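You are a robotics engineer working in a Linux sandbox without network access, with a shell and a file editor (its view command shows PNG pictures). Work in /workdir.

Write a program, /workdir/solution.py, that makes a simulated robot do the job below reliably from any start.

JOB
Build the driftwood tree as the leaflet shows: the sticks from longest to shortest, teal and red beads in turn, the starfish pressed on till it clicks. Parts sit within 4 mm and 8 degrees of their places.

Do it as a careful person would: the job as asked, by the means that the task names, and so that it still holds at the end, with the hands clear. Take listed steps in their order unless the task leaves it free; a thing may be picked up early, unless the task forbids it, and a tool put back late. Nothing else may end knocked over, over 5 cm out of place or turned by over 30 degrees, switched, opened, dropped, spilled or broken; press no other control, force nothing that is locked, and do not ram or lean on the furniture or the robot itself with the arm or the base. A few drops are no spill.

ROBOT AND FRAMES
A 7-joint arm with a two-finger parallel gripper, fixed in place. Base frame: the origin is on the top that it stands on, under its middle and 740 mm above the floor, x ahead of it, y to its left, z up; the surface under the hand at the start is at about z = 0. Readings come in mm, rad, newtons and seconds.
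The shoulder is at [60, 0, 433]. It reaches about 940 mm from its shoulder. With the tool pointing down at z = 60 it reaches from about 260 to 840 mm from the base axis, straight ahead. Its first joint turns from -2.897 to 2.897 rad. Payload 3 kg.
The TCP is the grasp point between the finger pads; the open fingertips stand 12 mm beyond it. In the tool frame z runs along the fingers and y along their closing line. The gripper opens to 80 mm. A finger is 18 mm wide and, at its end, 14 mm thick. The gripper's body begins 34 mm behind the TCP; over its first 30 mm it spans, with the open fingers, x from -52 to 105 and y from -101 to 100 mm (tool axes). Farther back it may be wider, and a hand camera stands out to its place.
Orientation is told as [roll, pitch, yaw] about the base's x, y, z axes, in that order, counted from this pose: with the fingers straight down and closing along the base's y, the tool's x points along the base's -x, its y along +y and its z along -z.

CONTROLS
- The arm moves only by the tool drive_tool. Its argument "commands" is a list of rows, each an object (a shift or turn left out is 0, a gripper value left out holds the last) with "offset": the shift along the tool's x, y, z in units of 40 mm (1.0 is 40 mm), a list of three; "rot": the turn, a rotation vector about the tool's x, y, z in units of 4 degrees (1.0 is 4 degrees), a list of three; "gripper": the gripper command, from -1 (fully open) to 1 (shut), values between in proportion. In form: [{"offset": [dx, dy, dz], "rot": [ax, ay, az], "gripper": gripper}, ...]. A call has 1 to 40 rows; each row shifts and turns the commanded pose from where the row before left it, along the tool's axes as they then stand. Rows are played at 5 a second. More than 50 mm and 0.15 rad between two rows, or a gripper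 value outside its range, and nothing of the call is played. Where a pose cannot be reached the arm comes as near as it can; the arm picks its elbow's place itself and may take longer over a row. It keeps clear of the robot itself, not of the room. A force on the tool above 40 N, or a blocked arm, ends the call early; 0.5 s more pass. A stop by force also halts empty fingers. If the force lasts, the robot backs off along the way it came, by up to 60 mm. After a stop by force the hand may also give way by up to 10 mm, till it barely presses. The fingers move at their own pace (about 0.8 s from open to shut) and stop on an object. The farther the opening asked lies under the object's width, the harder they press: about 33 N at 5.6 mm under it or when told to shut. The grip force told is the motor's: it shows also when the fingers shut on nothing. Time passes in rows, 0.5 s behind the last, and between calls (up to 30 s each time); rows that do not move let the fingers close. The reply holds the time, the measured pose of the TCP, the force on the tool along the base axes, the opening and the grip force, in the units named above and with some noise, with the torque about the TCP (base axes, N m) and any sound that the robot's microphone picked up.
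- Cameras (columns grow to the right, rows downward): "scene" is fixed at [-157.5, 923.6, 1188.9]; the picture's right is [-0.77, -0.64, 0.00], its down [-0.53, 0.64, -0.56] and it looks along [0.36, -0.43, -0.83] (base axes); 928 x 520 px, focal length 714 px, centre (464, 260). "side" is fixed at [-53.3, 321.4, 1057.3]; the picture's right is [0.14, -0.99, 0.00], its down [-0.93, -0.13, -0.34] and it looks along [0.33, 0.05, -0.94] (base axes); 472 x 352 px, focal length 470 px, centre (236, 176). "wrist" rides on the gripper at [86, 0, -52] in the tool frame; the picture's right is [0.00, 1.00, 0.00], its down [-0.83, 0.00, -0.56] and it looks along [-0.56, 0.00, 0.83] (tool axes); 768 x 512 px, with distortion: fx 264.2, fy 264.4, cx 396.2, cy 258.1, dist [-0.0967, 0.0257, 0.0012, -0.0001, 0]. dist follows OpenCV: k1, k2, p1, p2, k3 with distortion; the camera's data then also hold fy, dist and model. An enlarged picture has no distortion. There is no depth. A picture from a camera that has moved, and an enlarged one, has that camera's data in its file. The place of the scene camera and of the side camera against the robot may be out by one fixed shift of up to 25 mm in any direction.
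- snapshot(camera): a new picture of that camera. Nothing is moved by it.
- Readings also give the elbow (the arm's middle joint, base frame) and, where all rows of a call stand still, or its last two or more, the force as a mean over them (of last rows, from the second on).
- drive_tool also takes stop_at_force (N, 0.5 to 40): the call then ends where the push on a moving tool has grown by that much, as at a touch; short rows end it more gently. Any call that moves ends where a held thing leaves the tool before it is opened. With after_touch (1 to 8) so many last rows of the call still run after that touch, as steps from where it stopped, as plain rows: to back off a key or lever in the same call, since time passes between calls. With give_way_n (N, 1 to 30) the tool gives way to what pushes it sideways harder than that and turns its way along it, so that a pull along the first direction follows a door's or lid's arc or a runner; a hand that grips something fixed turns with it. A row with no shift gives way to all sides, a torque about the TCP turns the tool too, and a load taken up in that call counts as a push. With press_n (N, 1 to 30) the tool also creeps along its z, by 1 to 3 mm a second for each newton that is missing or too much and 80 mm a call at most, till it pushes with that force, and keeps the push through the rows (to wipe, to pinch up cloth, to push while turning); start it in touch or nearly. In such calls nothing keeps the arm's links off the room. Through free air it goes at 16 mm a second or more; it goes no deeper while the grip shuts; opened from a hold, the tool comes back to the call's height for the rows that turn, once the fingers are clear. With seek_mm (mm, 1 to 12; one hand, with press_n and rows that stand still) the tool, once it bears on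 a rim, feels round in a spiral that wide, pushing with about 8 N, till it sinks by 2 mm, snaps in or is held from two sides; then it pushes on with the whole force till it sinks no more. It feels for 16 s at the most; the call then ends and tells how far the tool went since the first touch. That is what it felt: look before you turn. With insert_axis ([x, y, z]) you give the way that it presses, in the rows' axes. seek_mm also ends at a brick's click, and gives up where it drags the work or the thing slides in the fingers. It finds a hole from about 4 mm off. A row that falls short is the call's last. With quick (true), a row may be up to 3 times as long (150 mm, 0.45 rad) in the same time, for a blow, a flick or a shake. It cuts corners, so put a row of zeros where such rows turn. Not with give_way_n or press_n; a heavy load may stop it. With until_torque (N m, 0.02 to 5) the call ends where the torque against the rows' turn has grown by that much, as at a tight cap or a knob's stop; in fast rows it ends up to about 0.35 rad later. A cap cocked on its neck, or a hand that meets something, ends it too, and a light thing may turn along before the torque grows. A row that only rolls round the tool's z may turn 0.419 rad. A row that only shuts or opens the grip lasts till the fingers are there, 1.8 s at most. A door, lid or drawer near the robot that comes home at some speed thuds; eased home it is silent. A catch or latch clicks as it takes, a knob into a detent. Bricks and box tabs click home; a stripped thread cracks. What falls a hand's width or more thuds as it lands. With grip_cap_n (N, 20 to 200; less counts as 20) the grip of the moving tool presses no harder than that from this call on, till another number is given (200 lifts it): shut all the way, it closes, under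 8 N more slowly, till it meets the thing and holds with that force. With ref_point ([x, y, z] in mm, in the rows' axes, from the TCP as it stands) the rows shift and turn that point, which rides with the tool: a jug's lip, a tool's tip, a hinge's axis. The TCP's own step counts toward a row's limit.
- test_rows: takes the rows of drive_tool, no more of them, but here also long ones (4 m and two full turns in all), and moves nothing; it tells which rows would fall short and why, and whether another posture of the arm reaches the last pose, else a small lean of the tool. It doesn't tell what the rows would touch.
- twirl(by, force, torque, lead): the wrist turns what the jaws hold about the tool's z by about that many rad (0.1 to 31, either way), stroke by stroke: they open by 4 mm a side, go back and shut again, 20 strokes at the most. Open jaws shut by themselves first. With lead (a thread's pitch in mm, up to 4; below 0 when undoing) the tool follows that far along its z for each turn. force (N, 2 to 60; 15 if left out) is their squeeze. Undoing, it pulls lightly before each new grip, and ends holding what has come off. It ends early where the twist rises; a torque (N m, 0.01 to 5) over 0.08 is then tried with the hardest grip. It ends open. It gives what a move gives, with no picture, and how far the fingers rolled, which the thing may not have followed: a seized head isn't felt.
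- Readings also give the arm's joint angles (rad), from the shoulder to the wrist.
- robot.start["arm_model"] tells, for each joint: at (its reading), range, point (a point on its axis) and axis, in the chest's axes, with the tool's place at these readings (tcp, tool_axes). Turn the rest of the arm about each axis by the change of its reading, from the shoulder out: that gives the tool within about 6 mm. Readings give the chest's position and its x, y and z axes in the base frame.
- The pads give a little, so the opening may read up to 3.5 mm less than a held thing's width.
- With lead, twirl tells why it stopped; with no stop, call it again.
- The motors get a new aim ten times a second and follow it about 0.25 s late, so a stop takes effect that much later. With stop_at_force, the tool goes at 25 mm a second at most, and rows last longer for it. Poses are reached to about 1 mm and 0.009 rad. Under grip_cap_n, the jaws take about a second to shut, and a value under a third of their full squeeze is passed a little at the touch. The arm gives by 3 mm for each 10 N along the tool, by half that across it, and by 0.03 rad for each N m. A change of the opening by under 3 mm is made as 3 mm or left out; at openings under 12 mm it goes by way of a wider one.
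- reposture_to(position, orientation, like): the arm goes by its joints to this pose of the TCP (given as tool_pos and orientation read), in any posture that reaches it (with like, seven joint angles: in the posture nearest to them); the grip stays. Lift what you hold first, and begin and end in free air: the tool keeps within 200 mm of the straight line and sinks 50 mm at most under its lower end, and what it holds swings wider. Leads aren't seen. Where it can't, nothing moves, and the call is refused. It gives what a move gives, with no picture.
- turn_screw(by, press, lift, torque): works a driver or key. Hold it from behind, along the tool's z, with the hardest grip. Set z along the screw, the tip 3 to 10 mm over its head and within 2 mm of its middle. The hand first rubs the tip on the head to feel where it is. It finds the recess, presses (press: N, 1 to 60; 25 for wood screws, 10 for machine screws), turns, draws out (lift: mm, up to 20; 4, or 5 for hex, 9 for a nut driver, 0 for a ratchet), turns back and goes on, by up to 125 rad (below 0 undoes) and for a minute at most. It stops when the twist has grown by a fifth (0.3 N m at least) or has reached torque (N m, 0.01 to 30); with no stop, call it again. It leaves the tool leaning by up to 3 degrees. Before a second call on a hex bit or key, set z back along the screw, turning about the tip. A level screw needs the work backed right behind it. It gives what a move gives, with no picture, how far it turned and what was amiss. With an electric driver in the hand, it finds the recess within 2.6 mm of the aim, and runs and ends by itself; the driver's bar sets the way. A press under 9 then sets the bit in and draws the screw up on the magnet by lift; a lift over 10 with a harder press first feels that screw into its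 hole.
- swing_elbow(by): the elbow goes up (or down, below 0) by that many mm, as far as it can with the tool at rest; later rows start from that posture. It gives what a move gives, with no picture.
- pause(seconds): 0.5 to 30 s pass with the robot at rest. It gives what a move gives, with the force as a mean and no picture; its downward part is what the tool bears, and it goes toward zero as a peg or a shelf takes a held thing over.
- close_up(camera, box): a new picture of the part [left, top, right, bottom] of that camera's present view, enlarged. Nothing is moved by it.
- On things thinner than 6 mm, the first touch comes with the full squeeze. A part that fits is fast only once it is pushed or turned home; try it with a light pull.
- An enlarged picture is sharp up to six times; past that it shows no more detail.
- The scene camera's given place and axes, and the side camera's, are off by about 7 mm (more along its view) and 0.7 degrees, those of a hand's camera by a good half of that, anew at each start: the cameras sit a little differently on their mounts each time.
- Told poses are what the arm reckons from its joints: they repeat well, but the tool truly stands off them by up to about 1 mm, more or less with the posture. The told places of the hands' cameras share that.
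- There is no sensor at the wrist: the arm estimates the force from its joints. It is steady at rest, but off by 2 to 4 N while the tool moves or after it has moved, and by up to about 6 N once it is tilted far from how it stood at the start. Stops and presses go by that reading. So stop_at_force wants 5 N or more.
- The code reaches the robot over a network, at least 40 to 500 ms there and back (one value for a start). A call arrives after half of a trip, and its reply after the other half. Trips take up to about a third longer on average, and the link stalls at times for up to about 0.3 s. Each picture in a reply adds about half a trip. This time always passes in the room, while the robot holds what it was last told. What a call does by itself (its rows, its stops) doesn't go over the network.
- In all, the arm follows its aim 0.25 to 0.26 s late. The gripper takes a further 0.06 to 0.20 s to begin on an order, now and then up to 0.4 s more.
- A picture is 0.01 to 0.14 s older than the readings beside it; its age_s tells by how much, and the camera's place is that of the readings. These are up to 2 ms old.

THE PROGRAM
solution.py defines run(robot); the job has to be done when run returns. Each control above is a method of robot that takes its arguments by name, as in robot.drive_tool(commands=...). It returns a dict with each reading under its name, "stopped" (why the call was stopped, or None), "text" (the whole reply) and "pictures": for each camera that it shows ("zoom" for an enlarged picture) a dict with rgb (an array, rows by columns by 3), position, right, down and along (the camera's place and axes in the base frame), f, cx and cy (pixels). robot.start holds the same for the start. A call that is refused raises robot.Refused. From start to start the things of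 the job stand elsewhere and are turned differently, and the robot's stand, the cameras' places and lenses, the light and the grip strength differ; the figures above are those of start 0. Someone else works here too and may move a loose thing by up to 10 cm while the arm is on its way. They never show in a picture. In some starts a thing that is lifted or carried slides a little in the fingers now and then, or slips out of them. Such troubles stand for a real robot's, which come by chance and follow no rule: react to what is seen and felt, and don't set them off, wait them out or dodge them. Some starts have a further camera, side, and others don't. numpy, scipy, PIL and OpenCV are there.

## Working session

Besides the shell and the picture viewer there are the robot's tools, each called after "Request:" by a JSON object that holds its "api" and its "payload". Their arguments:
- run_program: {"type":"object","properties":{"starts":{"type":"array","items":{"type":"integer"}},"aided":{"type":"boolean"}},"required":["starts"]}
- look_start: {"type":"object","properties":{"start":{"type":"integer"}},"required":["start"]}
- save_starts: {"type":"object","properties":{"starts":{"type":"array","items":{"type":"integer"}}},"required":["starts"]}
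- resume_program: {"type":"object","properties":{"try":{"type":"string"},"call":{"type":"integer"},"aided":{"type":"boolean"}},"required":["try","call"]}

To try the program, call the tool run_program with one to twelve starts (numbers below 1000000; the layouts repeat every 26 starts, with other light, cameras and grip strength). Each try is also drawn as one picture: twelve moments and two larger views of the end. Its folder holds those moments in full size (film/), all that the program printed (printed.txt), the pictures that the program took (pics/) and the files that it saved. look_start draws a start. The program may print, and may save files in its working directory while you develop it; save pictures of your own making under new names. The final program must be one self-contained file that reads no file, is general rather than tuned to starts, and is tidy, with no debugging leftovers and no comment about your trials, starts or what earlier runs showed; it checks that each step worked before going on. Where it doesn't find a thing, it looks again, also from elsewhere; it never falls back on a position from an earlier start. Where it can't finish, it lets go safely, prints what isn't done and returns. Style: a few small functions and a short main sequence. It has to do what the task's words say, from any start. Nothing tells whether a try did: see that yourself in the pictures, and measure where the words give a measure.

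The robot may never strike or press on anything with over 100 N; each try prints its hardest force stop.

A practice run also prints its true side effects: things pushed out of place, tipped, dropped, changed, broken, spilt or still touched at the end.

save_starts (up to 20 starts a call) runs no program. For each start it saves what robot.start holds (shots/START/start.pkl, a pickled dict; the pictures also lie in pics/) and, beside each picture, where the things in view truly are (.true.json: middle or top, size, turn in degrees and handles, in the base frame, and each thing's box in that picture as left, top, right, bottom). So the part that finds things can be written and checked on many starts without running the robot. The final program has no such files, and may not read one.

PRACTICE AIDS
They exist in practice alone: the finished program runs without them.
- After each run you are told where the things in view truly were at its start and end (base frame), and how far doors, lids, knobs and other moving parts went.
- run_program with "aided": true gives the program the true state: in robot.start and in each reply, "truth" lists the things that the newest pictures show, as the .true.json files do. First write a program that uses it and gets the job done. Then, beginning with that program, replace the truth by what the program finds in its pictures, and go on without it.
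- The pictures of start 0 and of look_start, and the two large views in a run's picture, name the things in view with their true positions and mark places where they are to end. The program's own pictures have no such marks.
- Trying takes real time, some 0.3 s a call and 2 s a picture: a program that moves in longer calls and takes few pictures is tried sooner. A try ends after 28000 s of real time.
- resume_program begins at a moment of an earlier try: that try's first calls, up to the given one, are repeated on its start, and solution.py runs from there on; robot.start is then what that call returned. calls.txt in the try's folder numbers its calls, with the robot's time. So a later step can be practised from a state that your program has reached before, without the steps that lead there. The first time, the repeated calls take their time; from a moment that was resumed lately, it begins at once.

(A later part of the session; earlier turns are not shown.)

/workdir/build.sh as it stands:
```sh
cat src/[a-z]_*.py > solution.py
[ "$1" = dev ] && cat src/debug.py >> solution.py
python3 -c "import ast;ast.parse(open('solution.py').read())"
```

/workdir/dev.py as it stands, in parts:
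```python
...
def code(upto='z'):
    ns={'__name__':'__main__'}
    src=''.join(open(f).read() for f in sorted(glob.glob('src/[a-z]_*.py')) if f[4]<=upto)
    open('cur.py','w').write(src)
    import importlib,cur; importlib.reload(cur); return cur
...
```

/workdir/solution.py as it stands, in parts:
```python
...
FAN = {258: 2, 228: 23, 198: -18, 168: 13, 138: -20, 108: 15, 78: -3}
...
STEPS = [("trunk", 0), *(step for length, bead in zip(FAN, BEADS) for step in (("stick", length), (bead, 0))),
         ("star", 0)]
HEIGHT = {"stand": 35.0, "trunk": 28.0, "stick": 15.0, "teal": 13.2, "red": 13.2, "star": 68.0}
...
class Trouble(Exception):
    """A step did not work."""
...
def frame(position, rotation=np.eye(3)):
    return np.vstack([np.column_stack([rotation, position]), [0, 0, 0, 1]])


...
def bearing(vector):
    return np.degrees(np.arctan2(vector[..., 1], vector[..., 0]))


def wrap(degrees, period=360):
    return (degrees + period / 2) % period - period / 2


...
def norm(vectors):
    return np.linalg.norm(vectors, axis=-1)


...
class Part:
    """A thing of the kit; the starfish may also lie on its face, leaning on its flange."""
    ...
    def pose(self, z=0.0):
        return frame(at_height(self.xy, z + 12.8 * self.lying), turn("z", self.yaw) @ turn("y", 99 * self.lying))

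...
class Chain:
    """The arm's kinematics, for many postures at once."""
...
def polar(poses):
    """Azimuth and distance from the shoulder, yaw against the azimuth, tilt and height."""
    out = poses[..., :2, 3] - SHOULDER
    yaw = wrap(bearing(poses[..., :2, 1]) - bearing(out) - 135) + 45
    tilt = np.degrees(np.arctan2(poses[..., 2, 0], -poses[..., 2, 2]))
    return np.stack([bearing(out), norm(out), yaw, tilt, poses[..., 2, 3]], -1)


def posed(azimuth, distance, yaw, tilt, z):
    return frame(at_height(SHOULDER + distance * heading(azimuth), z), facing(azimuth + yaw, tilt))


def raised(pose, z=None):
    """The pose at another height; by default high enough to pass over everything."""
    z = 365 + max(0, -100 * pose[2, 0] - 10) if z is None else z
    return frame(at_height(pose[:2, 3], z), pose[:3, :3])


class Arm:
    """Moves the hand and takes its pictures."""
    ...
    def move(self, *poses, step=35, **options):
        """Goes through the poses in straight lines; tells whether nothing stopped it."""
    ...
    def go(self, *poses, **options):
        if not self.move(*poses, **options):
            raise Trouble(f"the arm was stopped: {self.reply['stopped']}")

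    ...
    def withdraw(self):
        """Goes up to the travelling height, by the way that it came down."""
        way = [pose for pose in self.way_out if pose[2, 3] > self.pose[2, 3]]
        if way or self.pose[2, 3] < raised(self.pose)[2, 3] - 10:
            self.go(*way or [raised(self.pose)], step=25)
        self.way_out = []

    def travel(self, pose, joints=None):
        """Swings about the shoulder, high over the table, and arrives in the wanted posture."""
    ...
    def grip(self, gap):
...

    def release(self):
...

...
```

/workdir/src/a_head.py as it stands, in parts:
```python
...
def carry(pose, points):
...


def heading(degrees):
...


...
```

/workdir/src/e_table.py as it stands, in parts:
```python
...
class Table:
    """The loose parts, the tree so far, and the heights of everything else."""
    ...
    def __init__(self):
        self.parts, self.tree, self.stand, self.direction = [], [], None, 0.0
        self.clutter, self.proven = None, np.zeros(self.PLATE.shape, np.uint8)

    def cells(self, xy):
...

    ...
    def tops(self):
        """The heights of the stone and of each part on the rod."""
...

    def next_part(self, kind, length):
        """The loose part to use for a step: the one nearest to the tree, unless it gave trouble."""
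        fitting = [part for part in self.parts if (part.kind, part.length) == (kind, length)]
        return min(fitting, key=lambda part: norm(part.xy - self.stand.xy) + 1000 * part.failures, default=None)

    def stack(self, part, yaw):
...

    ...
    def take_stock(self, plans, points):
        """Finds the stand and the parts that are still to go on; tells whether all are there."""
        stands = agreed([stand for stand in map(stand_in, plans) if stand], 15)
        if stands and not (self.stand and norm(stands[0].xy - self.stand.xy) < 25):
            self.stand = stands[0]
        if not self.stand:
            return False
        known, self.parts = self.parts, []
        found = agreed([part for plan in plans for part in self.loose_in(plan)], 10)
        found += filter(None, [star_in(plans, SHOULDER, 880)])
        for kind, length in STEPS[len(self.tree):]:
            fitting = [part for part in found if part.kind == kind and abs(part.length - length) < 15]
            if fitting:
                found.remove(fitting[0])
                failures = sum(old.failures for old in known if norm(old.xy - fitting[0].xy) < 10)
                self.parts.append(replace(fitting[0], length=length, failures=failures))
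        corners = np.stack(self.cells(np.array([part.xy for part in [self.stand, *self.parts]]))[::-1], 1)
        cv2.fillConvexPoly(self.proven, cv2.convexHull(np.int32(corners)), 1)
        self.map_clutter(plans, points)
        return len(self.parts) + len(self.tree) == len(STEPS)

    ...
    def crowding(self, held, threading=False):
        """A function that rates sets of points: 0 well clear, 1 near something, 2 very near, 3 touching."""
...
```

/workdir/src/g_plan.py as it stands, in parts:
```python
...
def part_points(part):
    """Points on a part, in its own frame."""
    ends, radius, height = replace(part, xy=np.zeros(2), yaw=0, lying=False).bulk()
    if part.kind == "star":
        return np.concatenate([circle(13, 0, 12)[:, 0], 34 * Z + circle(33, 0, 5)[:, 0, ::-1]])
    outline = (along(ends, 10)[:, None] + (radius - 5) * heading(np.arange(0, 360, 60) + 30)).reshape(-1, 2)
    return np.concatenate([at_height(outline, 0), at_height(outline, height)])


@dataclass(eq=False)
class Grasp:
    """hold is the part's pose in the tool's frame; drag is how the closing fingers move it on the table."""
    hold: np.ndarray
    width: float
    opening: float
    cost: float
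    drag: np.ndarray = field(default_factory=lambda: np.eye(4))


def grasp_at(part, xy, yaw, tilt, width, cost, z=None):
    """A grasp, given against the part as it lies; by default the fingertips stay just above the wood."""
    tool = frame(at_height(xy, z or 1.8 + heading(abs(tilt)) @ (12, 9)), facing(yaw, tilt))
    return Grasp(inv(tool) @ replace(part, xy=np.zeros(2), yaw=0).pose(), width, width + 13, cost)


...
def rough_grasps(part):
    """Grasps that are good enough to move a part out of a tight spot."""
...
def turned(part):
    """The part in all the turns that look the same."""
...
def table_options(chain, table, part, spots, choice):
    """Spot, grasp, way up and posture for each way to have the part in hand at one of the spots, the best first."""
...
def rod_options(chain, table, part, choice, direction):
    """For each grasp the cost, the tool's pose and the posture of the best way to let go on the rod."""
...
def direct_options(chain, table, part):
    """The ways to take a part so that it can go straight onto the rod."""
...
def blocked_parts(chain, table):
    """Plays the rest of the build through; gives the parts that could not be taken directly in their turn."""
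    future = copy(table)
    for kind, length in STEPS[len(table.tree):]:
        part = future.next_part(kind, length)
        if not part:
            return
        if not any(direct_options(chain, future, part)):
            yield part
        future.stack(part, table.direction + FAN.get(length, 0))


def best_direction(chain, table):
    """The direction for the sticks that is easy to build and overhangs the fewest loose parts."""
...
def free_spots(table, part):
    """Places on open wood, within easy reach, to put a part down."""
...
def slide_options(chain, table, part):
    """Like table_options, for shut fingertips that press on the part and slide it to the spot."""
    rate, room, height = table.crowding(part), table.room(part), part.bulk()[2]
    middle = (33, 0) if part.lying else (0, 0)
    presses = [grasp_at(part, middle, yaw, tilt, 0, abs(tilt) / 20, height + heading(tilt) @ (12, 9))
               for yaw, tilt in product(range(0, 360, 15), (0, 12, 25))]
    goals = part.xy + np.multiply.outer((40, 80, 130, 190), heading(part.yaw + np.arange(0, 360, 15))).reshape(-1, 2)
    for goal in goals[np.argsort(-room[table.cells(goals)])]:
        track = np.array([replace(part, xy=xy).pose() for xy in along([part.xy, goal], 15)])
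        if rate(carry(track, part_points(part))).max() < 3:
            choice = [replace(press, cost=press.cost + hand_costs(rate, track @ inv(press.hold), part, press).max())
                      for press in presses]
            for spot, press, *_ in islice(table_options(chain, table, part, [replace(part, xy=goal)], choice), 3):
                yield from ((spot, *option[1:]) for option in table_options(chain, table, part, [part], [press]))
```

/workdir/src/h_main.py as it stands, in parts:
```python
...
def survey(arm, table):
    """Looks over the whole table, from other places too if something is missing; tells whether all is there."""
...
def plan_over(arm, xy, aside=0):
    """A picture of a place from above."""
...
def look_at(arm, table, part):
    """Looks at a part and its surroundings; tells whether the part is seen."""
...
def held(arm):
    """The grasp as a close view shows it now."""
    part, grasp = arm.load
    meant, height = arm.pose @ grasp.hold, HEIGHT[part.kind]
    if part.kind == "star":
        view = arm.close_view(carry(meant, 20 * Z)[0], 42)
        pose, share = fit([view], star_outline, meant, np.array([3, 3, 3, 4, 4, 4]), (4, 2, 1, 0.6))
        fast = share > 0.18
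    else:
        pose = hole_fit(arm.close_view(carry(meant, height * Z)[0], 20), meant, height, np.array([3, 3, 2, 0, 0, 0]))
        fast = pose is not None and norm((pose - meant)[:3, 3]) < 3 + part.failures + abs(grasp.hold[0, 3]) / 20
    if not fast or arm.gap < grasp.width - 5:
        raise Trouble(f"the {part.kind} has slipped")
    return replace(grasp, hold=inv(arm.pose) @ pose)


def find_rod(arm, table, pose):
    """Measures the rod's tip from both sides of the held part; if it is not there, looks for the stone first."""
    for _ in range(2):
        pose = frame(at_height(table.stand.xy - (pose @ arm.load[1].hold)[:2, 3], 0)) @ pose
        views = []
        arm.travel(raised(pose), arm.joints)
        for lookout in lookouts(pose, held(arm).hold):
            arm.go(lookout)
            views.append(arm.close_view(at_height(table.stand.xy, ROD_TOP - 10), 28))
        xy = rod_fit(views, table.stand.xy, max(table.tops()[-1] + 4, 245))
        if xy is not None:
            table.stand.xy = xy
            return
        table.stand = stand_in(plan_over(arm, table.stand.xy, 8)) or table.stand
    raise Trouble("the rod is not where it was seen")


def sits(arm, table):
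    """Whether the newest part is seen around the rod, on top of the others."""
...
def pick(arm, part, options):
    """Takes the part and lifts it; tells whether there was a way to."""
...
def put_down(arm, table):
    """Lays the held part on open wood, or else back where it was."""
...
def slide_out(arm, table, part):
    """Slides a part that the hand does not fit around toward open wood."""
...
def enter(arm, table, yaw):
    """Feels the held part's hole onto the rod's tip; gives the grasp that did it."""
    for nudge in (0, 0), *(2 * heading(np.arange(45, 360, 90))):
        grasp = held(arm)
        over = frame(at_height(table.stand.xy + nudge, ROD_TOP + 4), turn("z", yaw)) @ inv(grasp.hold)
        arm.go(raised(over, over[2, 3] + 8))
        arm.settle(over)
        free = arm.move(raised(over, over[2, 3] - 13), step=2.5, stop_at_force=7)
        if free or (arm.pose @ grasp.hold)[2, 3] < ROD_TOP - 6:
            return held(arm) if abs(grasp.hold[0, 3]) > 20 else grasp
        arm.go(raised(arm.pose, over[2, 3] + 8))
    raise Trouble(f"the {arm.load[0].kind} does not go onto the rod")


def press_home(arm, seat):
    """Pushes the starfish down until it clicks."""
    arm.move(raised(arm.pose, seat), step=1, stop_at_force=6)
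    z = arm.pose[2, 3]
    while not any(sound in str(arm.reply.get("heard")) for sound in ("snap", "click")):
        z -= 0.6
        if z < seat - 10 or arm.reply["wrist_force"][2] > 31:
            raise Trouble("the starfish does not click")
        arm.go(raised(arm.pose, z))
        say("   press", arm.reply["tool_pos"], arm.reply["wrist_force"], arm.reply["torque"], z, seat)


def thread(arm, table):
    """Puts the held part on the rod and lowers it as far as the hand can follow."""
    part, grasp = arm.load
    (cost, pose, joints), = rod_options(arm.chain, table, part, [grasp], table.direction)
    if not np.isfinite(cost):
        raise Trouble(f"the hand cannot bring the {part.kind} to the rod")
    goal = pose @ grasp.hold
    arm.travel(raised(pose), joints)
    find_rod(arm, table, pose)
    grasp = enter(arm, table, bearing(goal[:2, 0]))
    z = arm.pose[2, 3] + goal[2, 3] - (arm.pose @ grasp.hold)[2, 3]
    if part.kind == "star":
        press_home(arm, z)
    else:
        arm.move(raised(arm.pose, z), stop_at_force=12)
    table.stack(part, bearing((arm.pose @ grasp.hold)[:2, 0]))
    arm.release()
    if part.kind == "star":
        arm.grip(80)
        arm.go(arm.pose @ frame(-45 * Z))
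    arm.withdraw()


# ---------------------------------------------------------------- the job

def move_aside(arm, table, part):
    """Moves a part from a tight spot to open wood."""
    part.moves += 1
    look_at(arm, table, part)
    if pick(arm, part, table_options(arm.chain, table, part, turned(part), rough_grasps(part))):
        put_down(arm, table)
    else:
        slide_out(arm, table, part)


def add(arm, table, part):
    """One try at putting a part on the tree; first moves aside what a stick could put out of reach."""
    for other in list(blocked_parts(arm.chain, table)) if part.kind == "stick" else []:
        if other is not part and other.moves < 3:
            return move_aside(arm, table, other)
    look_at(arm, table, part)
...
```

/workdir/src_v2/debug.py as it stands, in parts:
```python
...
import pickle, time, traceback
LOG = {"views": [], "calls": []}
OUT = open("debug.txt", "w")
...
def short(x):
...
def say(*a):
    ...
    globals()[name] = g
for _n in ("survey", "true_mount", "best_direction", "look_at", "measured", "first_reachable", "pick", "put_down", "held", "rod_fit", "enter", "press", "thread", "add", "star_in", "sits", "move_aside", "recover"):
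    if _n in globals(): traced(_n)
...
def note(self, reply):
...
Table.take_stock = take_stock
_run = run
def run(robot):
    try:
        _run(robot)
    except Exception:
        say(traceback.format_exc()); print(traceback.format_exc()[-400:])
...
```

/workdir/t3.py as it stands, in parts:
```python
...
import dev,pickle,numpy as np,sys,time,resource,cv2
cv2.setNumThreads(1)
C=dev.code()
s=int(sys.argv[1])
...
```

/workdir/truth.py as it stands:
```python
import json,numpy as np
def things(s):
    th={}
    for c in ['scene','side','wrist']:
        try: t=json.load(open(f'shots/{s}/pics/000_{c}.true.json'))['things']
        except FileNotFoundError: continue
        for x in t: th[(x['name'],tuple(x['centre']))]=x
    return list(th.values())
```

```bash
cd /workdir && python3 - <<'E'
def sub(f,a,b,n=1):
    s=open(f).read(); assert s.count(a)>=1,(f,a); open(f,'w').write(s.replace(a,b) if n==0 else s.replace(a,b,n))
f='src/g_plan.py'
sub(f,'''    drag: np.ndarray = field(default_factory=lambda: np.eye(4))
''','''    drag: np.ndarray = field(default_factory=lambda: np.eye(4))

    def lever(self):
        """How far from the hole the fingers are."""
        return norm(inv(self.hold)[:2, 3])
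''')
f='src/h_main.py'
sub(f,'abs(grasp.hold[0, 3]) / 20','grasp.lever() / 20')
sub(f,'abs(grasp.hold[0, 3]) > 20','grasp.lever() > 20')
sub(f,'def find_rod(arm, table, pose):','def find_rod(arm, table, pose, joints):')
sub(f,'''        views = []
        arm.travel(raised(pose), arm.joints)
''','''        arm.travel(raised(pose), joints)
        views = []
''')
sub(f,'''    arm.travel(raised(pose), joints)
    find_rod(arm, table, pose)
''','''    find_rod(arm, table, pose, joints)
''')
s=open(f).read()
a=s.index('def press_home'); b=s.index('def thread')
s=s[:a]+'''def press_home(arm, seat):
    """Pushes the starfish down to about this height of the tool; tells whether it clicked."""
    arm.move(raised(arm.pose, seat), step=1, stop_at_force=6)
    z = arm.pose[2, 3]
    while not any(sound in str(arm.reply.get("heard")) for sound in ("snap", "click")):
        z -= 0.6
        if z < seat - 12 or arm.reply["wrist_force"][2] > 31:
            return False
        arm.move(raised(arm.pose, z))
        say("   press", arm.reply["tool_pos"], arm.reply["wrist_force"], arm.reply["torque"], z, seat)
    return True


def crown(arm, table, seat):
    """Presses the starfish on and leaves it; if it does not click in the grip, presses on its top."""
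    clicked = press_home(arm, seat)
    arm.release()
    arm.grip(80)
    arm.go(arm.pose @ frame(-45 * Z))
    if not clicked:
        azimuth, distance = polar(table.stand.pose())[:2]
        arm.travel(posed(azimuth, distance, 0, 0, 365))
        arm.grip(0)
        clicked = press_home(arm, table.tops()[-1] + HEIGHT["star"] + 11)
    arm.withdraw()
    return clicked


'''+s[b:]
a=s.index('    if part.kind == "star":\n        press_home'); b=s.index('# ---------------------------------------------------------------- the job')
s=s[:a]+'''    if part.kind == "star":
        return crown(arm, table, z)
    arm.move(raised(arm.pose, z), stop_at_force=12)
    arm.release()
    arm.withdraw()


'''+s[b:]
open(f,'w').write(s)
E
python3 - <<'E'
f='/workdir/src/h_main.py'
s=open(f).read()
a=s.index('def crown'); 
s=s[:a]+'''def thread(arm, table):
    """Puts the held part on the rod and lowers it as far as the hand can follow."""
    part, grasp = arm.load
    (cost, pose, joints), = rod_options(arm.chain, table, part, [grasp], table.direction)
    if not np.isfinite(cost):
        raise Trouble(f"the hand cannot bring the {part.kind} to the rod")
    goal = pose @ grasp.hold
    find_rod(arm, table, pose, joints)
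    grasp = enter(arm, table, bearing(goal[:2, 0]))
    z = arm.pose[2, 3] + goal[2, 3] - (arm.pose @ grasp.hold)[2, 3]
    if part.kind == "star":
        table.clicked = press_home(arm, z)
    else:
        arm.move(raised(arm.pose, z), stop_at_force=12)
    table.stack(part, bearing(goal[:2, 0]))
    arm.release()
    if part.kind == "star":
        arm.grip(80)
        arm.go(arm.pose @ frame(-45 * Z))
    arm.withdraw()


# ---------------------------------------------------------------- the job

def move_aside(arm, table, part):
    """Moves a part from a tight spot to open wood."""
    part.moves += 1
    look_at(arm, table, part)
    if pick(arm, part, table_options(arm.chain, table, part, turned(part), rough_grasps(part))):
        put_down(arm, table)
    else:
        slide_out(arm, table, part)


def add(arm, table, part):
    """One try at putting a part on the tree; first moves aside what a stick could put out of reach."""
    for other in blocked_parts(arm.chain, table) if part.kind == "stick" else []:
        if other is not part and other.moves < 3:
            return move_aside(arm, table, other)
    look_at(arm, table, part)
    if not pick(arm, part, direct_options(arm.chain, table, part)):
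        part.failures += part.moves > 1
        return move_aside(arm, table, part)
    thread(arm, table)
    if part.kind != "star" and not sits(arm, table):
        top = table.tree.pop()
        survey(arm, table)
        if (part.kind, part.length) in table.missing():
            table.stack(top, top.yaw)


def recover(arm, table, part):
    """Gets the hand up and empty, and finds out where the part now is."""
    arm.note(arm.robot.pause(seconds=1))
    part, grasp = arm.load or (part, None)
    if grasp and arm.gap < grasp.width - 5:
        part.xy = (arm.pose @ grasp.hold)[:2, 3]
        say("LOST", short(part), short(arm.pose))
        arm.release()
    arm.withdraw()
    if arm.load:
        put_down(arm, table)
    part.failures += 1
    if part in table.parts and not (look_at(arm, table, part) and part.failures % 3):
        survey(arm, table)


def build(arm, table):
    """Adds the parts in their order, as long as there is progress."""
    tries, troubled = Counter(), None
    while len(table.tree) < len(STEPS) and tries[len(table.tree)] < 20:
        tries[len(table.tree)] += 1
        try:
            if troubled:
                recover(arm, table, troubled)
            if not table.next_part():
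                survey(arm, table)
            troubled = table.next_part()
            if not troubled:
                return
            add(arm, table, troubled)
            troubled = None
        except (Trouble, arm.robot.Refused) as trouble:
            print(f"Trying again: {trouble}.")


def finish(arm, table):
    """Presses on the starfish's top if it has not clicked yet, and takes the hand away."""
    if len(table.tree) == len(STEPS) and not table.clicked:
        azimuth, distance = polar(table.stand.pose())[:2]
        arm.travel(posed(azimuth, distance, 0, 0, 365))
        arm.grip(0)
        table.clicked = press_home(arm, table.tops()[-1] + 11)
    if arm.load:
        put_down(arm, table)
    plan_over(arm, table.stand.xy, 20)


def run(robot):
    arm, table = Arm(robot), Table()
    try:
        survey(arm, table)
        if table.stand:
            table.direction = best_direction(arm.chain, table)
            build(arm, table)
            finish(arm, table)
    except (Trouble, robot.Refused) as trouble:
        print(f"Stopped: {trouble}.")
    undone = [f"{kind} {length or ''}".strip() for kind, length in STEPS[len(table.tree):]]
    undone += ["the starfish's click"] * (not table.clicked)
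    print("Not done: " + ", ".join(undone) if undone else "The tree is built.")
'''
open(f,'w').write(s)
def sub(f,a,b,n=1):
    f='/workdir/'+f; s=open(f).read(); assert s.count(a)>=1,(f,a); open(f,'w').write(s.replace(a,b) if n==0 else s.replace(a,b,n))
f='src/e_table.py'
sub(f,'''self.stand, self.direction = [], [], None, 0.0''','''self.stand, self.direction, self.clicked = [], [], None, 0.0, False''')
sub(f,'''    def next_part(self, kind, length):
        """The loose part to use for a step: the one nearest to the tree, unless it gave trouble."""
        fitting = [part for part in self.parts if (part.kind, part.length) == (kind, length)]
''','''    def missing(self):
        """The steps to come for which no part is known."""
        return Counter(STEPS[len(self.tree):]) - Counter((part.kind, part.length) for part in self.parts)

    def next_part(self):
        """The loose part to use next: of its kind the nearest to the tree, unless it gave trouble."""
        fitting = [part for part in self.parts if (part.kind, part.length) == STEPS[len(self.tree)]]
''')
sub(f,'return len(self.parts) + len(self.tree) == len(STEPS)','return not self.missing()')
sub('src/g_plan.py','''    for kind, length in STEPS[len(table.tree):]:
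        part = future.next_part(kind, length)
        if not part:
            return
        if not any''','''    while part := len(future.tree) < len(STEPS) and future.next_part():
        if not any''')
sub('src/g_plan.py','FAN.get(length, 0))','FAN.get(part.length, 0))')
f='src/debug.py'
sub(f,'"press", "thread"','"press_home", "slide_out", "touch_down", "thread"')
sub(f,'LOG = {"views": [], "calls": []}','cv2.setNumThreads(1)\nLOG = {"views": [], "calls": [], "truth": {}}')
sub(f,'''_run = run
def run(robot):
    try:
        _run(robot)
''','''class Proxy:
    def __init__(self, r): self._r = r
    def __getattr__(self, n):
        f = getattr(self._r, n)
        if n not in ("snapshot", "close_up"): return f
        def g(**k):
            r = f(**k); LOG["truth"][len(LOG["views"])] = r.get("truth"); return r
        return g
def verdict(robot):
    T = robot.snapshot(camera="scene").get("truth"); LOG["end"] = T
    if not T: return
    T = T["things"] if isinstance(T, dict) else T
    st = [t for t in T if "stand" in t["name"]][0]
    on = sorted((t for t in T if t is not st and norm(np.subtract(t["centre"], st["centre"])[:2]) < 6), key=lambda t: t["centre"][2])
    d = [wrap(t["yaw"] - FAN[min(FAN, key=lambda l: abs(l - t["size"][0]))] - TABLE[0].direction, 180) for t in on if "stick" in t["name"]]
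    print("on rod", len(on), "top", on and on[-1]["foot_top_z"], "fan errors", np.round(d).astype(int), "tilt", max([t["tilt"] for t in on] or [0]))
TABLE = []
_init = Table.__init__
def init(self): _init(self); TABLE.append(self)
Table.__init__ = init
_run = run
def run(robot):
    try:
        _run(Proxy(robot)); verdict(robot)
''')
E
cd /workdir && sh build.sh dev && python3 -m pyflakes solution.py 2>/dev/null; python3 - <<'E'
import sys; sys.path.insert(0,'/workdir')
import dev,lg,numpy as np,time,pickle
C=dev.code()
L=lg.log('013_start0'); P,S,cl=L['tables'][-1]
T=C.Table(); T.parts=[C.Part(**p) for p in P]; T.stand=C.Part(**S); T.stand.xy=np.array([309.5,330.3]); T.clutter=np.float32(cl); T.direction=60
for k,l in C.STEPS[:7]: T.stack(C.Part(k,T.stand.xy,0,l),60+C.FAN.get(l,0))
import cv2
corners = np.stack(T.cells(np.array([p['xy'] for p in L['tables'][0][0]]))[::-1], 1); cv2.fillConvexPoly(T.proven, cv2.convexHull(np.int32(corners)), 1)
ch=C.Chain(L['start']); part=T.next_part(); print(part)
t=time.time(); print(next(C.table_options(ch,T,part,C.turned(part),C.rough_grasps(part)),None),time.time()-t)
t=time.time(); o=next(C.slide_options(ch,T,part),None); print(o and (o[0],C.polar(o[2][0]),o[1].cost),time.time()-t)
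print([np.round(s.xy) for s in C.free_spots(T,part)[::12]])
E
```

```text
Part(kind='stick', xy=array([457.55534865, 416.09731284]), yaw=np.float64(-88.50583795437241), length=168, lying=False, failures=0, moves=0)
None 0.2799980640411377
None 8.684523105621338
[array([150., 510.]), array([112., 448.]), array([356., 566.]), array([ 382., -120.]), array([ 308., -136.]), array([ 258., -148.]), array([200., 510.]), array([254., 102.])]
```

```bash
cd /workdir && python3 - <<'E'
def sub(f,a,b,n=1):
    f='/workdir/'+f; s=open(f).read(); assert s.count(a)>=1,(f,a); open(f,'w').write(s.replace(a,b) if n==0 else s.replace(a,b,n))
sub('src/g_plan.py','''    middle = (33, 0) if part.lying else (0, 0)
    presses = [grasp_at(part, middle, yaw, tilt, 0, abs(tilt) / 20, height + heading(tilt) @ (12, 9))
               for yaw, tilt in product(range(0, 360, 15), (0, 12, 25))]
''','''    offsets = {33 * part.lying + side * max(part.length / 2 - 25, 0) for side in (-1, 0, 1)}
    presses = [grasp_at(part, (x, 0), yaw, tilt, 0, tilt / 20 + abs(x) / 100, height + heading(tilt) @ (12, 9))
               for x, yaw, tilt in product(offsets, range(0, 360, 15), (0, 12, 25))]
''')
E
cat > t4.py <<'E'
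import dev,lg,numpy as np,time,pickle,cv2
C=dev.code()
L=lg.log('013_start0'); P,S,cl=L['tables'][-1]
for n in (7,1):
    T=C.Table(); T.parts=[C.Part(**p) for p in P]; T.stand=C.Part(**S); T.stand.xy=np.array([309.5,330.3]); T.clutter=np.float32(cl); T.direction=60
    part=T.parts[0]
    for k,l in C.STEPS[:n]: T.stack(C.Part(k,T.stand.xy,0,l),60+C.FAN.get(l,0))
    corners = np.stack(T.cells(np.array([p['xy'] for p in L['tables'][0][0]]))[::-1], 1); cv2.fillConvexPoly(T.proven, cv2.convexHull(np.int32(corners)), 1)
    ch=C.Chain(L['start'])
    rate=T.crowding(part); print('part', rate(C.carry(part.pose()[None],C.part_points(part))), np.round(T.clutter[T.cells(np.array([[x,416] for x in range(456,490,4)]))]))
    t=time.time(); o=next(C.slide_options(ch,T,part),None); print(o and (o[0],C.polar(o[2][0]),o[2][0][:3,3],o[1].cost),time.time()-t)
E
python3 t4.py
```

```text
part [1] [0. 0. 0. 0. 0. 0. 0. 2. 9.]
(Part(kind='stick', xy=array([358.29712847, 578.10905848]), yaw=np.float64(-88.50583795437241), length=168, lying=False, failures=0, moves=0), array([ 50.18594524, 618.48831434, -48.6917832 ,   0.        ,
        27.        ]), array([456.01691825, 475.07725208,  27.        ]), np.float64(1.0899999999999999)) 0.8827376365661621
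part [1] [0. 0. 0. 0. 0. 0. 0. 2. 9.]
(Part(kind='stick', xy=array([358.29712847, 578.10905848]), yaw=np.float64(-88.50583795437241), length=168, lying=False, failures=0, moves=0), array([ 46.30546177, 575.48868712, -29.81129973,   0.        ,
        27.        ]), array([457.55534865, 416.09731284,  27.        ]), np.float64(0.5)) 0.8283801078796387
```

```bash
cd /workdir && sh build.sh dev && grep -n "hole_radius\|grasp.hold\[0" solution.py
```

```text
1304:        t = inv(x.hold); return f"<grasp at {np.round(t[:3,3],1)} rv {np.round(Rotation.from_matrix(DOWN@t[:3,:3]).as_rotvec(degrees=True),1)} w {x.width:.1f} r {x.hole_radius:.2f}>"
```

Request:
{"api": "run_program", "payload": {"starts": [0,1,3,4,5,6,7,8], "aided": true}}

```text
start 0: the program ran to its end; ended at 136 s after 45 calls; force stops 0; side effects: none; picture: runs/014_start0/film.png
truly, at the start (base frame, mm): stone tree stand middle [310.0, 330.0, 137.0], turned -90.0 degrees; trunk piece middle [200.0, 174.0, 14.0], turned 134.0 degrees; driftwood stick middle [225.0, 441.0, 8.0], turned 6.0 degrees; teal bead middle [482.0, 114.0, 7.0], turned 163.0 degrees; driftwood stick middle [221.0, 90.0, 8.0], turned 2.0 degrees; red bead middle [386.0, 72.0, 7.0], turned 54.0 degrees; driftwood stick middle [386.0, 585.0, 8.0], turned -103.0 degrees; teal bead middle [78.0, 322.0, 7.0], turned -129.0 degrees; driftwood stick middle [424.0, 357.0, 8.0], turned 91.0 degrees; red bead middle [444.0, 169.0, 7.0], turned -34.0 degrees; driftwood stick middle [287.0, -14.0, 8.0], turned 8.0 degrees; teal bead middle [282.0, 161.0, 7.0], turned -1.0 degrees; driftwood stick middle [217.0, 636.0, 8.0], turned -60.0 degrees; red bead middle [190.0, 341.0, 7.0], turned -151.0 degrees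; driftwood stick middle [484.0, -38.0, 8.0], turned -74.0 degrees; teal bead middle [375.0, 158.0, 7.0], turned 121.0 degrees
truly, at the end (base frame, mm): stone tree stand middle [310.0, 330.0, 137.0], turned -90.0 degrees; trunk piece middle [200.0, 174.0, 14.0], turned 134.0 degrees; driftwood stick middle [225.0, 441.0, 8.0], turned 6.0 degrees; teal bead middle [482.0, 114.0, 7.0], turned 163.0 degrees; driftwood stick middle [221.0, 90.0, 8.0], turned 2.0 degrees; red bead middle [386.0, 72.0, 7.0], turned 54.0 degrees; driftwood stick middle [386.0, 585.0, 8.0], turned -103.0 degrees; teal bead middle [78.0, 322.0, 7.0], turned -129.0 degrees; driftwood stick middle [424.0, 357.0, 8.0], turned 91.0 degrees; red bead middle [444.0, 169.0, 7.0], turned -34.0 degrees; driftwood stick middle [287.0, -14.0, 8.0], turned 8.0 degrees; teal bead middle [282.0, 161.0, 7.0], turned -1.0 degrees; driftwood stick middle [217.0, 636.0, 8.0], turned -60.0 degrees; red bead middle [190.0, 341.0, 7.0], turned -151.0 degrees; driftwood stick middle [484.0, -38.0, 8.0], turned -74.0 degrees; teal bead middle [375.0, 158.0, 7.0], turned 121.0 degrees
.hold); return f"<grasp at {np.round(t[:3,3],1)} rv {np.round(Rotation.from_matrix(DOWN@t[:3,:3]).as_rotvec(degrees=True),1)} w {x.width:.1f} r {x.hole_radius:.2f}>"
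                                                                                                                                                              ^^^^^^^^^^^^^
AttributeError: 'Grasp' object has no attribute 'hole_radius'

start 1: the program ran to its end; ended at 129 s after 44 calls; force stops 0; side effects: none; picture: runs/014_start1/film.png
truly, at the start (base frame, mm): stone tree stand middle [94.0, 386.0, 137.0], turned -163.0 degrees; trunk piece middle [243.0, 29.0, 14.0], turned -63.0 degrees; driftwood stick middle [214.0, 557.0, 8.0], turned 0.0 degrees; teal bead middle [307.0, 211.0, 7.0], turned -78.0 degrees; driftwood stick middle [248.0, 131.0, 8.0], turned -2.0 degrees; red bead middle [191.0, 44.0, 7.0], turned 65.0 degrees; driftwood stick middle [186.0, 742.0, 8.0], turned -153.0 degrees; teal bead middle [401.0, 363.0, 7.0], turned 134.0 degrees; driftwood stick middle [342.0, 456.0, 8.0], turned -156.0 degrees; red bead middle [394.0, 214.0, 7.0], turned 91.0 degrees; driftwood stick middle [437.0, 117.0, 8.0], turned -101.0 degrees; teal bead middle [215.0, 435.0, 7.0], turned 175.0 degrees; driftwood stick middle [312.0, 635.0, 8.0], turned 13.0 degrees; red bead middle [401.0, 275.0, 7.0], turned -144.0 degrees; driftwood stick middle [357.0, -2.0, 8.0], turned -87.0 degrees; teal bead middle [186.0, 261.0, 7.0], turned 14.0 degrees
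truly, at the end (base frame, mm): stone tree stand middle [94.0, 386.0, 137.0], turned -163.0 degrees; trunk piece middle [243.0, 29.0, 14.0], turned -63.0 degrees; driftwood stick middle [214.0, 557.0, 8.0], turned 0.0 degrees; teal bead middle [307.0, 211.0, 7.0], turned -78.0 degrees; driftwood stick middle [248.0, 131.0, 8.0], turned -2.0 degrees; red bead middle [191.0, 44.0, 7.0], turned 65.0 degrees; driftwood stick middle [186.0, 742.0, 8.0], turned -153.0 degrees; teal bead middle [401.0, 363.0, 7.0], turned 134.0 degrees; driftwood stick middle [342.0, 456.0, 8.0], turned -156.0 degrees; red bead middle [394.0, 214.0, 7.0], turned 91.0 degrees; driftwood stick middle [437.0, 117.0, 8.0], turned -101.0 degrees; teal bead middle [215.0, 435.0, 7.0], turned 175.0 degrees; driftwood stick middle [312.0, 635.0, 8.0], turned 13.0 degrees; red bead middle [401.0, 275.0, 7.0], turned -144.0 degrees; driftwood stick middle [357.0, -2.0, 8.0], turned -87.0 degrees; teal bead middle [186.0, 261.0, 7.0], turned 14.0 degrees
.hold); return f"<grasp at {np.round(t[:3,3],1)} rv {np.round(Rotation.from_matrix(DOWN@t[:3,:3]).as_rotvec(degrees=True),1)} w {x.width:.1f} r {x.hole_radius:.2f}>"
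                                                                                                                                                              ^^^^^^^^^^^^^
AttributeError: 'Grasp' object has no attribute 'hole_radius'

start 3: the program ran to its end; ended at 139 s after 45 calls; force stops 0; side effects: none; picture: runs/014_start3/film.png
truly, at the start (base frame, mm): stone tree stand middle [310.0, 395.0, 137.0], turned -88.0 degrees; trunk piece middle [389.0, 199.0, 14.0], turned 117.0 degrees; driftwood stick middle [296.0, 574.0, 8.0], turned 1.0 degrees; teal bead middle [507.0, 110.0, 7.0], turned 125.0 degrees; driftwood stick middle [226.0, 141.0, 8.0], turned -1.0 degrees; red bead middle [423.0, 349.0, 7.0], turned 145.0 degrees; driftwood stick middle [226.0, 664.0, 8.0], turned -21.0 degrees; teal bead middle [336.0, 269.0, 7.0], turned 175.0 degrees; driftwood stick middle [323.0, 515.0, 8.0], turned 2.0 degrees; red bead middle [408.0, 276.0, 7.0], turned -53.0 degrees; driftwood stick middle [298.0, 41.0, 8.0], turned 27.0 degrees; teal bead middle [369.0, -41.0, 7.0], turned 118.0 degrees; driftwood stick middle [394.0, 690.0, 8.0], turned -8.0 degrees; red bead middle [156.0, 238.0, 7.0], turned 65.0 degrees; driftwood stick middle [194.0, -78.0, 8.0], turned -179.0 degrees; teal bead middle [194.0, 494.0, 7.0], turned -125.0 degrees
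truly, at the end (base frame, mm): stone tree stand middle [310.0, 395.0, 137.0], turned -88.0 degrees; trunk piece middle [389.0, 199.0, 14.0], turned 117.0 degrees; driftwood stick middle [296.0, 574.0, 8.0], turned 1.0 degrees; teal bead middle [507.0, 110.0, 7.0], turned 125.0 degrees; driftwood stick middle [226.0, 141.0, 8.0], turned -1.0 degrees; red bead middle [423.0, 349.0, 7.0], turned 145.0 degrees; driftwood stick middle [226.0, 664.0, 8.0], turned -21.0 degrees; teal bead middle [336.0, 269.0, 7.0], turned 175.0 degrees; driftwood stick middle [323.0, 515.0, 8.0], turned 2.0 degrees; red bead middle [408.0, 276.0, 7.0], turned -53.0 degrees; driftwood stick middle [298.0, 41.0, 8.0], turned 27.0 degrees; teal bead middle [369.0, -41.0, 7.0], turned 118.0 degrees; driftwood stick middle [394.0, 690.0, 8.0], turned -8.0 degrees; red bead middle [156.0, 238.0, 7.0], turned 65.0 degrees; driftwood stick middle [194.0, -78.0, 8.0], turned -179.0 degrees; teal bead middle [194.0, 494.0, 7.0], turned -125.0 degrees
.hold); return f"<grasp at {np.round(t[:3,3],1)} rv {np.round(Rotation.from_matrix(DOWN@t[:3,:3]).as_rotvec(degrees=True),1)} w {x.width:.1f} r {x.hole_radius:.2f}>"
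                                                                                                                                                              ^^^^^^^^^^^^^
AttributeError: 'Grasp' object has no attribute 'hole_radius'

start 4: the program ran to its end; ended at 131 s after 46 calls; force stops 0; side effects: none; picture: runs/014_start4/film.png
truly, at the start (base frame, mm): stone tree stand middle [140.0, -410.0, 137.0], turned -67.0 degrees; trunk piece middle [357.0, -508.0, 14.0], turned 102.0 degrees; driftwood stick middle [280.0, -176.0, 8.0], turned 0.0 degrees; teal bead middle [277.0, -495.0, 7.0], turned 36.0 degrees; driftwood stick middle [288.0, -631.0, 8.0], turned 0.0 degrees; red bead middle [203.0, -569.0, 7.0], turned 84.0 degrees; driftwood stick middle [436.0, -21.0, 8.0], turned 44.0 degrees; teal bead middle [52.0, -718.0, 7.0], turned -48.0 degrees; driftwood stick middle [264.0, -270.0, 8.0], turned 173.0 degrees; red bead middle [411.0, -332.0, 7.0], turned 87.0 degrees; driftwood stick middle [237.0, -686.0, 8.0], turned 0.0 degrees; teal bead middle [265.0, -444.0, 7.0], turned 169.0 degrees; driftwood stick middle [234.0, -118.0, 8.0], turned 6.0 degrees; red bead middle [378.0, -439.0, 7.0], turned -131.0 degrees; driftwood stick middle [246.0, -762.0, 8.0], turned 119.0 degrees; teal bead middle [275.0, -356.0, 7.0], turned -11.0 degrees
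truly, at the end (base frame, mm): stone tree stand middle [140.0, -410.0, 137.0], turned -67.0 degrees; trunk piece middle [357.0, -508.0, 14.0], turned 102.0 degrees; driftwood stick middle [280.0, -176.0, 8.0], turned 0.0 degrees; teal bead middle [277.0, -495.0, 7.0], turned 36.0 degrees; driftwood stick middle [288.0, -631.0, 8.0], turned 0.0 degrees; red bead middle [203.0, -569.0, 7.0], turned 84.0 degrees; driftwood stick middle [436.0, -21.0, 8.0], turned 44.0 degrees; teal bead middle [52.0, -718.0, 7.0], turned -48.0 degrees; driftwood stick middle [264.0, -270.0, 8.0], turned 173.0 degrees; red bead middle [411.0, -332.0, 7.0], turned 87.0 degrees; driftwood stick middle [237.0, -686.0, 8.0], turned 0.0 degrees; teal bead middle [265.0, -444.0, 7.0], turned 169.0 degrees; driftwood stick middle [234.0, -118.0, 8.0], turned 6.0 degrees; red bead middle [378.0, -439.0, 7.0], turned -131.0 degrees; driftwood stick middle [246.0, -762.0, 8.0], turned 119.0 degrees; teal bead middle [275.0, -356.0, 7.0], turned -11.0 degrees
.hold); return f"<grasp at {np.round(t[:3,3],1)} rv {np.round(Rotation.from_matrix(DOWN@t[:3,:3]).as_rotvec(degrees=True),1)} w {x.width:.1f} r {x.hole_radius:.2f}>"
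                                                                                                                                                              ^^^^^^^^^^^^^
AttributeError: 'Grasp' object has no attribute 'hole_radius'

start 5: the program ran to its end; ended at 136 s after 45 calls; force stops 0; side effects: none; picture: runs/014_start5/film.png
truly, at the start (base frame, mm): stone tree stand middle [367.0, 182.0, 137.0], turned -56.0 degrees; trunk piece middle [410.0, 41.0, 14.0], turned 108.0 degrees; driftwood stick middle [626.0, 173.0, 8.0], turned -43.0 degrees; teal bead middle [376.0, -49.0, 7.0], turned 163.0 degrees; driftwood stick middle [308.0, -142.0, 8.0], turned -41.0 degrees; red bead middle [294.0, 43.0, 7.0], turned -106.0 degrees; driftwood stick middle [669.0, 355.0, 8.0], turned -65.0 degrees; teal bead middle [241.0, -288.0, 7.0], turned 56.0 degrees; driftwood stick middle [561.0, -2.0, 8.0], turned -174.0 degrees; red bead middle [340.0, 19.0, 7.0], turned -5.0 degrees; driftwood stick middle [362.0, -358.0, 8.0], turned 27.0 degrees; teal bead middle [503.0, 206.0, 7.0], turned -146.0 degrees; driftwood stick middle [756.0, 134.0, 8.0], turned -28.0 degrees; red bead middle [596.0, 124.0, 7.0], turned -166.0 degrees; driftwood stick middle [193.0, -136.0, 8.0], turned 43.0 degrees; teal bead middle [276.0, -29.0, 7.0], turned 119.0 degrees
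truly, at the end (base frame, mm): stone tree stand middle [367.0, 182.0, 137.0], turned -56.0 degrees; trunk piece middle [410.0, 41.0, 14.0], turned 108.0 degrees; driftwood stick middle [626.0, 173.0, 8.0], turned -43.0 degrees; teal bead middle [376.0, -49.0, 7.0], turned 163.0 degrees; driftwood stick middle [308.0, -142.0, 8.0], turned -41.0 degrees; red bead middle [294.0, 43.0, 7.0], turned -106.0 degrees; driftwood stick middle [669.0, 355.0, 8.0], turned -65.0 degrees; teal bead middle [241.0, -288.0, 7.0], turned 56.0 degrees; driftwood stick middle [561.0, -2.0, 8.0], turned -174.0 degrees; red bead middle [340.0, 19.0, 7.0], turned -5.0 degrees; driftwood stick middle [362.0, -358.0, 8.0], turned 27.0 degrees; teal bead middle [503.0, 206.0, 7.0], turned -146.0 degrees; driftwood stick middle [756.0, 134.0, 8.0], turned -28.0 degrees; red bead middle [596.0, 124.0, 7.0], turned -166.0 degrees; driftwood stick middle [193.0, -136.0, 8.0], turned 43.0 degrees; teal bead middle [276.0, -29.0, 7.0], turned 119.0 degrees
.hold); return f"<grasp at {np.round(t[:3,3],1)} rv {np.round(Rotation.from_matrix(DOWN@t[:3,:3]).as_rotvec(degrees=True),1)} w {x.width:.1f} r {x.hole_radius:.2f}>"
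                                                                                                                                                              ^^^^^^^^^^^^^
AttributeError: 'Grasp' object has no attribute 'hole_radius'

start 6: the program ran to its end; ended at 225 s after 73 calls; force stops 0; side effects: none; picture: runs/014_start6/film.png
truly, at the start (base frame, mm): stone tree stand middle [354.0, -327.0, 137.0], turned 116.0 degrees; trunk piece middle [461.0, -516.0, 14.0], turned -146.0 degrees; driftwood stick middle [281.0, -199.0, 8.0], turned 2.0 degrees; teal bead middle [189.0, -360.0, 7.0], turned -142.0 degrees; driftwood stick middle [552.0, -646.0, 8.0], turned -69.0 degrees; red bead middle [209.0, -263.0, 7.0], turned -144.0 degrees; driftwood stick middle [435.0, -45.0, 8.0], turned -97.0 degrees; teal bead middle [255.0, -480.0, 7.0], turned -130.0 degrees; driftwood stick middle [200.0, -94.0, 8.0], turned 140.0 degrees; red bead middle [154.0, -722.0, 7.0], turned 171.0 degrees; driftwood stick middle [244.0, -620.0, 8.0], turned -60.0 degrees; teal bead middle [143.0, -289.0, 7.0], turned -108.0 degrees; driftwood stick middle [317.0, 39.0, 8.0], turned 10.0 degrees; red bead middle [403.0, -549.0, 7.0], turned 70.0 degrees; driftwood stick middle [353.0, -652.0, 8.0], turned -17.0 degrees; teal bead middle [363.0, -120.0, 7.0], turned 54.0 degrees
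truly, at the end (base frame, mm): stone tree stand middle [354.0, -327.0, 137.0], turned 116.0 degrees; trunk piece middle [461.0, -516.0, 14.0], turned -146.0 degrees; driftwood stick middle [281.0, -199.0, 8.0], turned 2.0 degrees; teal bead middle [189.0, -360.0, 7.0], turned -142.0 degrees; driftwood stick middle [552.0, -646.0, 8.0], turned -69.0 degrees; red bead middle [209.0, -263.0, 7.0], turned -144.0 degrees; driftwood stick middle [435.0, -45.0, 8.0], turned -97.0 degrees; teal bead middle [255.0, -480.0, 7.0], turned -130.0 degrees; driftwood stick middle [200.0, -94.0, 8.0], turned 140.0 degrees; red bead middle [154.0, -722.0, 7.0], turned 171.0 degrees; driftwood stick middle [244.0, -620.0, 8.0], turned -60.0 degrees; teal bead middle [143.0, -289.0, 7.0], turned -108.0 degrees; driftwood stick middle [317.0, 39.0, 8.0], turned 10.0 degrees; red bead middle [403.0, -549.0, 7.0], turned 70.0 degrees; driftwood stick middle [353.0, -652.0, 8.0], turned -17.0 degrees; teal bead middle [363.0, -120.0, 7.0], turned 54.0 degrees
.hold); return f"<grasp at {np.round(t[:3,3],1)} rv {np.round(Rotation.from_matrix(DOWN@t[:3,:3]).as_rotvec(degrees=True),1)} w {x.width:.1f} r {x.hole_radius:.2f}>"
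                                                                                                                                                              ^^^^^^^^^^^^^
AttributeError: 'Grasp' object has no attribute 'hole_radius'

start 7: the program ran to its end; ended at 133 s after 44 calls; force stops 0; side effects: none; picture: runs/014_start7/film.png
truly, at the start (base frame, mm): stone tree stand middle [405.0, 277.0, 137.0], turned -12.0 degrees; trunk piece middle [471.0, 140.0, 14.0], turned 132.0 degrees; driftwood stick middle [209.0, 261.0, 8.0], turned 91.0 degrees; teal bead middle [407.0, 123.0, 7.0], turned 163.0 degrees; driftwood stick middle [618.0, 238.0, 8.0], turned 95.0 degrees; red bead middle [555.0, 377.0, 7.0], turned 123.0 degrees; driftwood stick middle [17.0, 401.0, 8.0], turned -81.0 degrees; teal bead middle [540.0, 173.0, 7.0], turned 8.0 degrees; driftwood stick middle [285.0, 314.0, 8.0], turned 88.0 degrees; red bead middle [404.0, 40.0, 7.0], turned -160.0 degrees; driftwood stick middle [685.0, 264.0, 8.0], turned 93.0 degrees; teal bead middle [663.0, 422.0, 7.0], turned 21.0 degrees; driftwood stick middle [124.0, 350.0, 8.0], turned 87.0 degrees; red bead middle [276.0, 104.0, 7.0], turned -5.0 degrees; driftwood stick middle [779.0, 342.0, 8.0], turned -116.0 degrees; teal bead middle [736.0, 148.0, 7.0], turned -64.0 degrees
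truly, at the end (base frame, mm): stone tree stand middle [405.0, 277.0, 137.0], turned -12.0 degrees; trunk piece middle [471.0, 140.0, 14.0], turned 132.0 degrees; driftwood stick middle [209.0, 261.0, 8.0], turned 91.0 degrees; teal bead middle [407.0, 123.0, 7.0], turned 163.0 degrees; driftwood stick middle [618.0, 238.0, 8.0], turned 95.0 degrees; red bead middle [555.0, 377.0, 7.0], turned 123.0 degrees; driftwood stick middle [17.0, 401.0, 8.0], turned -81.0 degrees; teal bead middle [540.0, 173.0, 7.0], turned 8.0 degrees; driftwood stick middle [285.0, 314.0, 8.0], turned 88.0 degrees; red bead middle [404.0, 40.0, 7.0], turned -160.0 degrees; driftwood stick middle [685.0, 264.0, 8.0], turned 93.0 degrees; teal bead middle [663.0, 422.0, 7.0], turned 21.0 degrees; driftwood stick middle [124.0, 350.0, 8.0], turned 87.0 degrees; red bead middle [276.0, 104.0, 7.0], turned -5.0 degrees; driftwood stick middle [779.0, 342.0, 8.0], turned -116.0 degrees; teal bead middle [736.0, 148.0, 7.0], turned -64.0 degrees
.hold); return f"<grasp at {np.round(t[:3,3],1)} rv {np.round(Rotation.from_matrix(DOWN@t[:3,:3]).as_rotvec(degrees=True),1)} w {x.width:.1f} r {x.hole_radius:.2f}>"
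                                                                                                                                                              ^^^^^^^^^^^^^
AttributeError: 'Grasp' object has no attribute 'hole_radius'

start 8: the program ran to its end; ended at 133 s after 45 calls; force stops 0; side effects: none; picture: runs/014_start8/film.png
truly, at the start (base frame, mm): stone tree stand middle [460.0, 27.0, 137.0], turned -137.0 degrees; trunk piece middle [314.0, -65.0, 14.0], turned 119.0 degrees; driftwood stick middle [568.0, 163.0, 8.0], turned -51.0 degrees; teal bead middle [425.0, 141.0, 7.0], turned -176.0 degrees; driftwood stick middle [331.0, -317.0, 8.0], turned -141.0 degrees; red bead middle [241.0, 8.0, 7.0], turned -8.0 degrees; driftwood stick middle [707.0, 269.0, 8.0], turned 122.0 degrees; teal bead middle [388.0, 210.0, 7.0], turned 155.0 degrees; driftwood stick middle [553.0, 89.0, 8.0], turned -42.0 degrees; red bead middle [299.0, 61.0, 7.0], turned -18.0 degrees; driftwood stick middle [268.0, -264.0, 8.0], turned 29.0 degrees; teal bead middle [236.0, -190.0, 7.0], turned 22.0 degrees; driftwood stick middle [598.0, 243.0, 8.0], turned 133.0 degrees; red bead middle [367.0, 106.0, 7.0], turned 173.0 degrees; driftwood stick middle [53.0, -232.0, 8.0], turned -72.0 degrees; teal bead middle [423.0, -338.0, 7.0], turned 64.0 degrees
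truly, at the end (base frame, mm): stone tree stand middle [460.0, 27.0, 137.0], turned -137.0 degrees; trunk piece middle [314.0, -65.0, 14.0], turned 119.0 degrees; driftwood stick middle [568.0, 163.0, 8.0], turned -51.0 degrees; teal bead middle [425.0, 141.0, 7.0], turned -176.0 degrees; driftwood stick middle [331.0, -317.0, 8.0], turned -141.0 degrees; red bead middle [241.0, 8.0, 7.0], turned -8.0 degrees; driftwood stick middle [707.0, 269.0, 8.0], turned 122.0 degrees; teal bead middle [388.0, 210.0, 7.0], turned 155.0 degrees; driftwood stick middle [553.0, 89.0, 8.0], turned -42.0 degrees; red bead middle [299.0, 61.0, 7.0], turned -18.0 degrees; driftwood stick middle [268.0, -264.0, 8.0], turned 29.0 degrees; teal bead middle [236.0, -190.0, 7.0], turned 22.0 degrees; driftwood stick middle [598.0, 243.0, 8.0], turned 133.0 degrees; red bead middle [367.0, 106.0, 7.0], turned 173.0 degrees; driftwood stick middle [53.0, -232.0, 8.0], turned -72.0 degrees; teal bead middle [423.0, -338.0, 7.0], turned 64.0 degrees
.hold); return f"<grasp at {np.round(t[:3,3],1)} rv {np.round(Rotation.from_matrix(DOWN@t[:3,:3]).as_rotvec(degrees=True),1)} w {x.width:.1f} r {x.hole_radius:.2f}>"
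                                                                                                                                                              ^^^^^^^^^^^^^
AttributeError: 'Grasp' object has no attribute 'hole_radius'
```

```bash
cd /workdir && sed -i 's/ r {x.hole_radius:.2f}>/>/' src/debug.py && sh build.sh dev && grep stock runs/014_start6/debug.txt | cut -c1-600
```

```text
   84.0 stock False <stand [ 353.5 -326.8] 0> <trunk [ 460.6 -516.7] 0> <stick258 [ 280.5 -200. ] 3> <teal [ 141.9 -289.5] 0> <stick228 [ 551.4 -646.3] -70> <red [ 208.3 -263.8] 0> <stick198 [434.5 -45.4] 84> <teal [ 362.5 -120.4] 0> <stick168 [199.8 -94.5] -42> <red [ 401.8 -549.4] 0> <stick138 [ 243.5 -620.6] -57> <teal [ 188.8 -360.5] 0> <stick108 [316.6  38.7] 7> <stick78 [ 352.8 -652.6] -15> <teal [ 254.1 -480.2] 0> <star [ 395.7 -780.5] 110 lying>
  172.5 stock True <stand [ 353.5 -326.8] 0> <trunk [ 460.7 -516.6] 0> <stick258 [ 280.4 -200. ] 3> <teal [ 362.5 -120.4] 0> <stick228 [ 551.5 -646.3] -70> <red [ 208.3 -263.8] 0> <stick198 [434.4 -45.3] 83> <teal [ 141.9 -289.5] 0> <stick168 [199.8 -94.5] -42> <red [ 401.8 -549.4] 0> <stick138 [ 243.6 -620.7] -57> <teal [ 188.7 -360.5] 0> <stick108 [316.6  38.7] 7> <red [ 153.  -722.5] 0> <stick78 [ 352.8 -652.6] -15> <teal [ 254.  -480.2] 0> <star [ 395.7 -780.5] 110 lying>
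```

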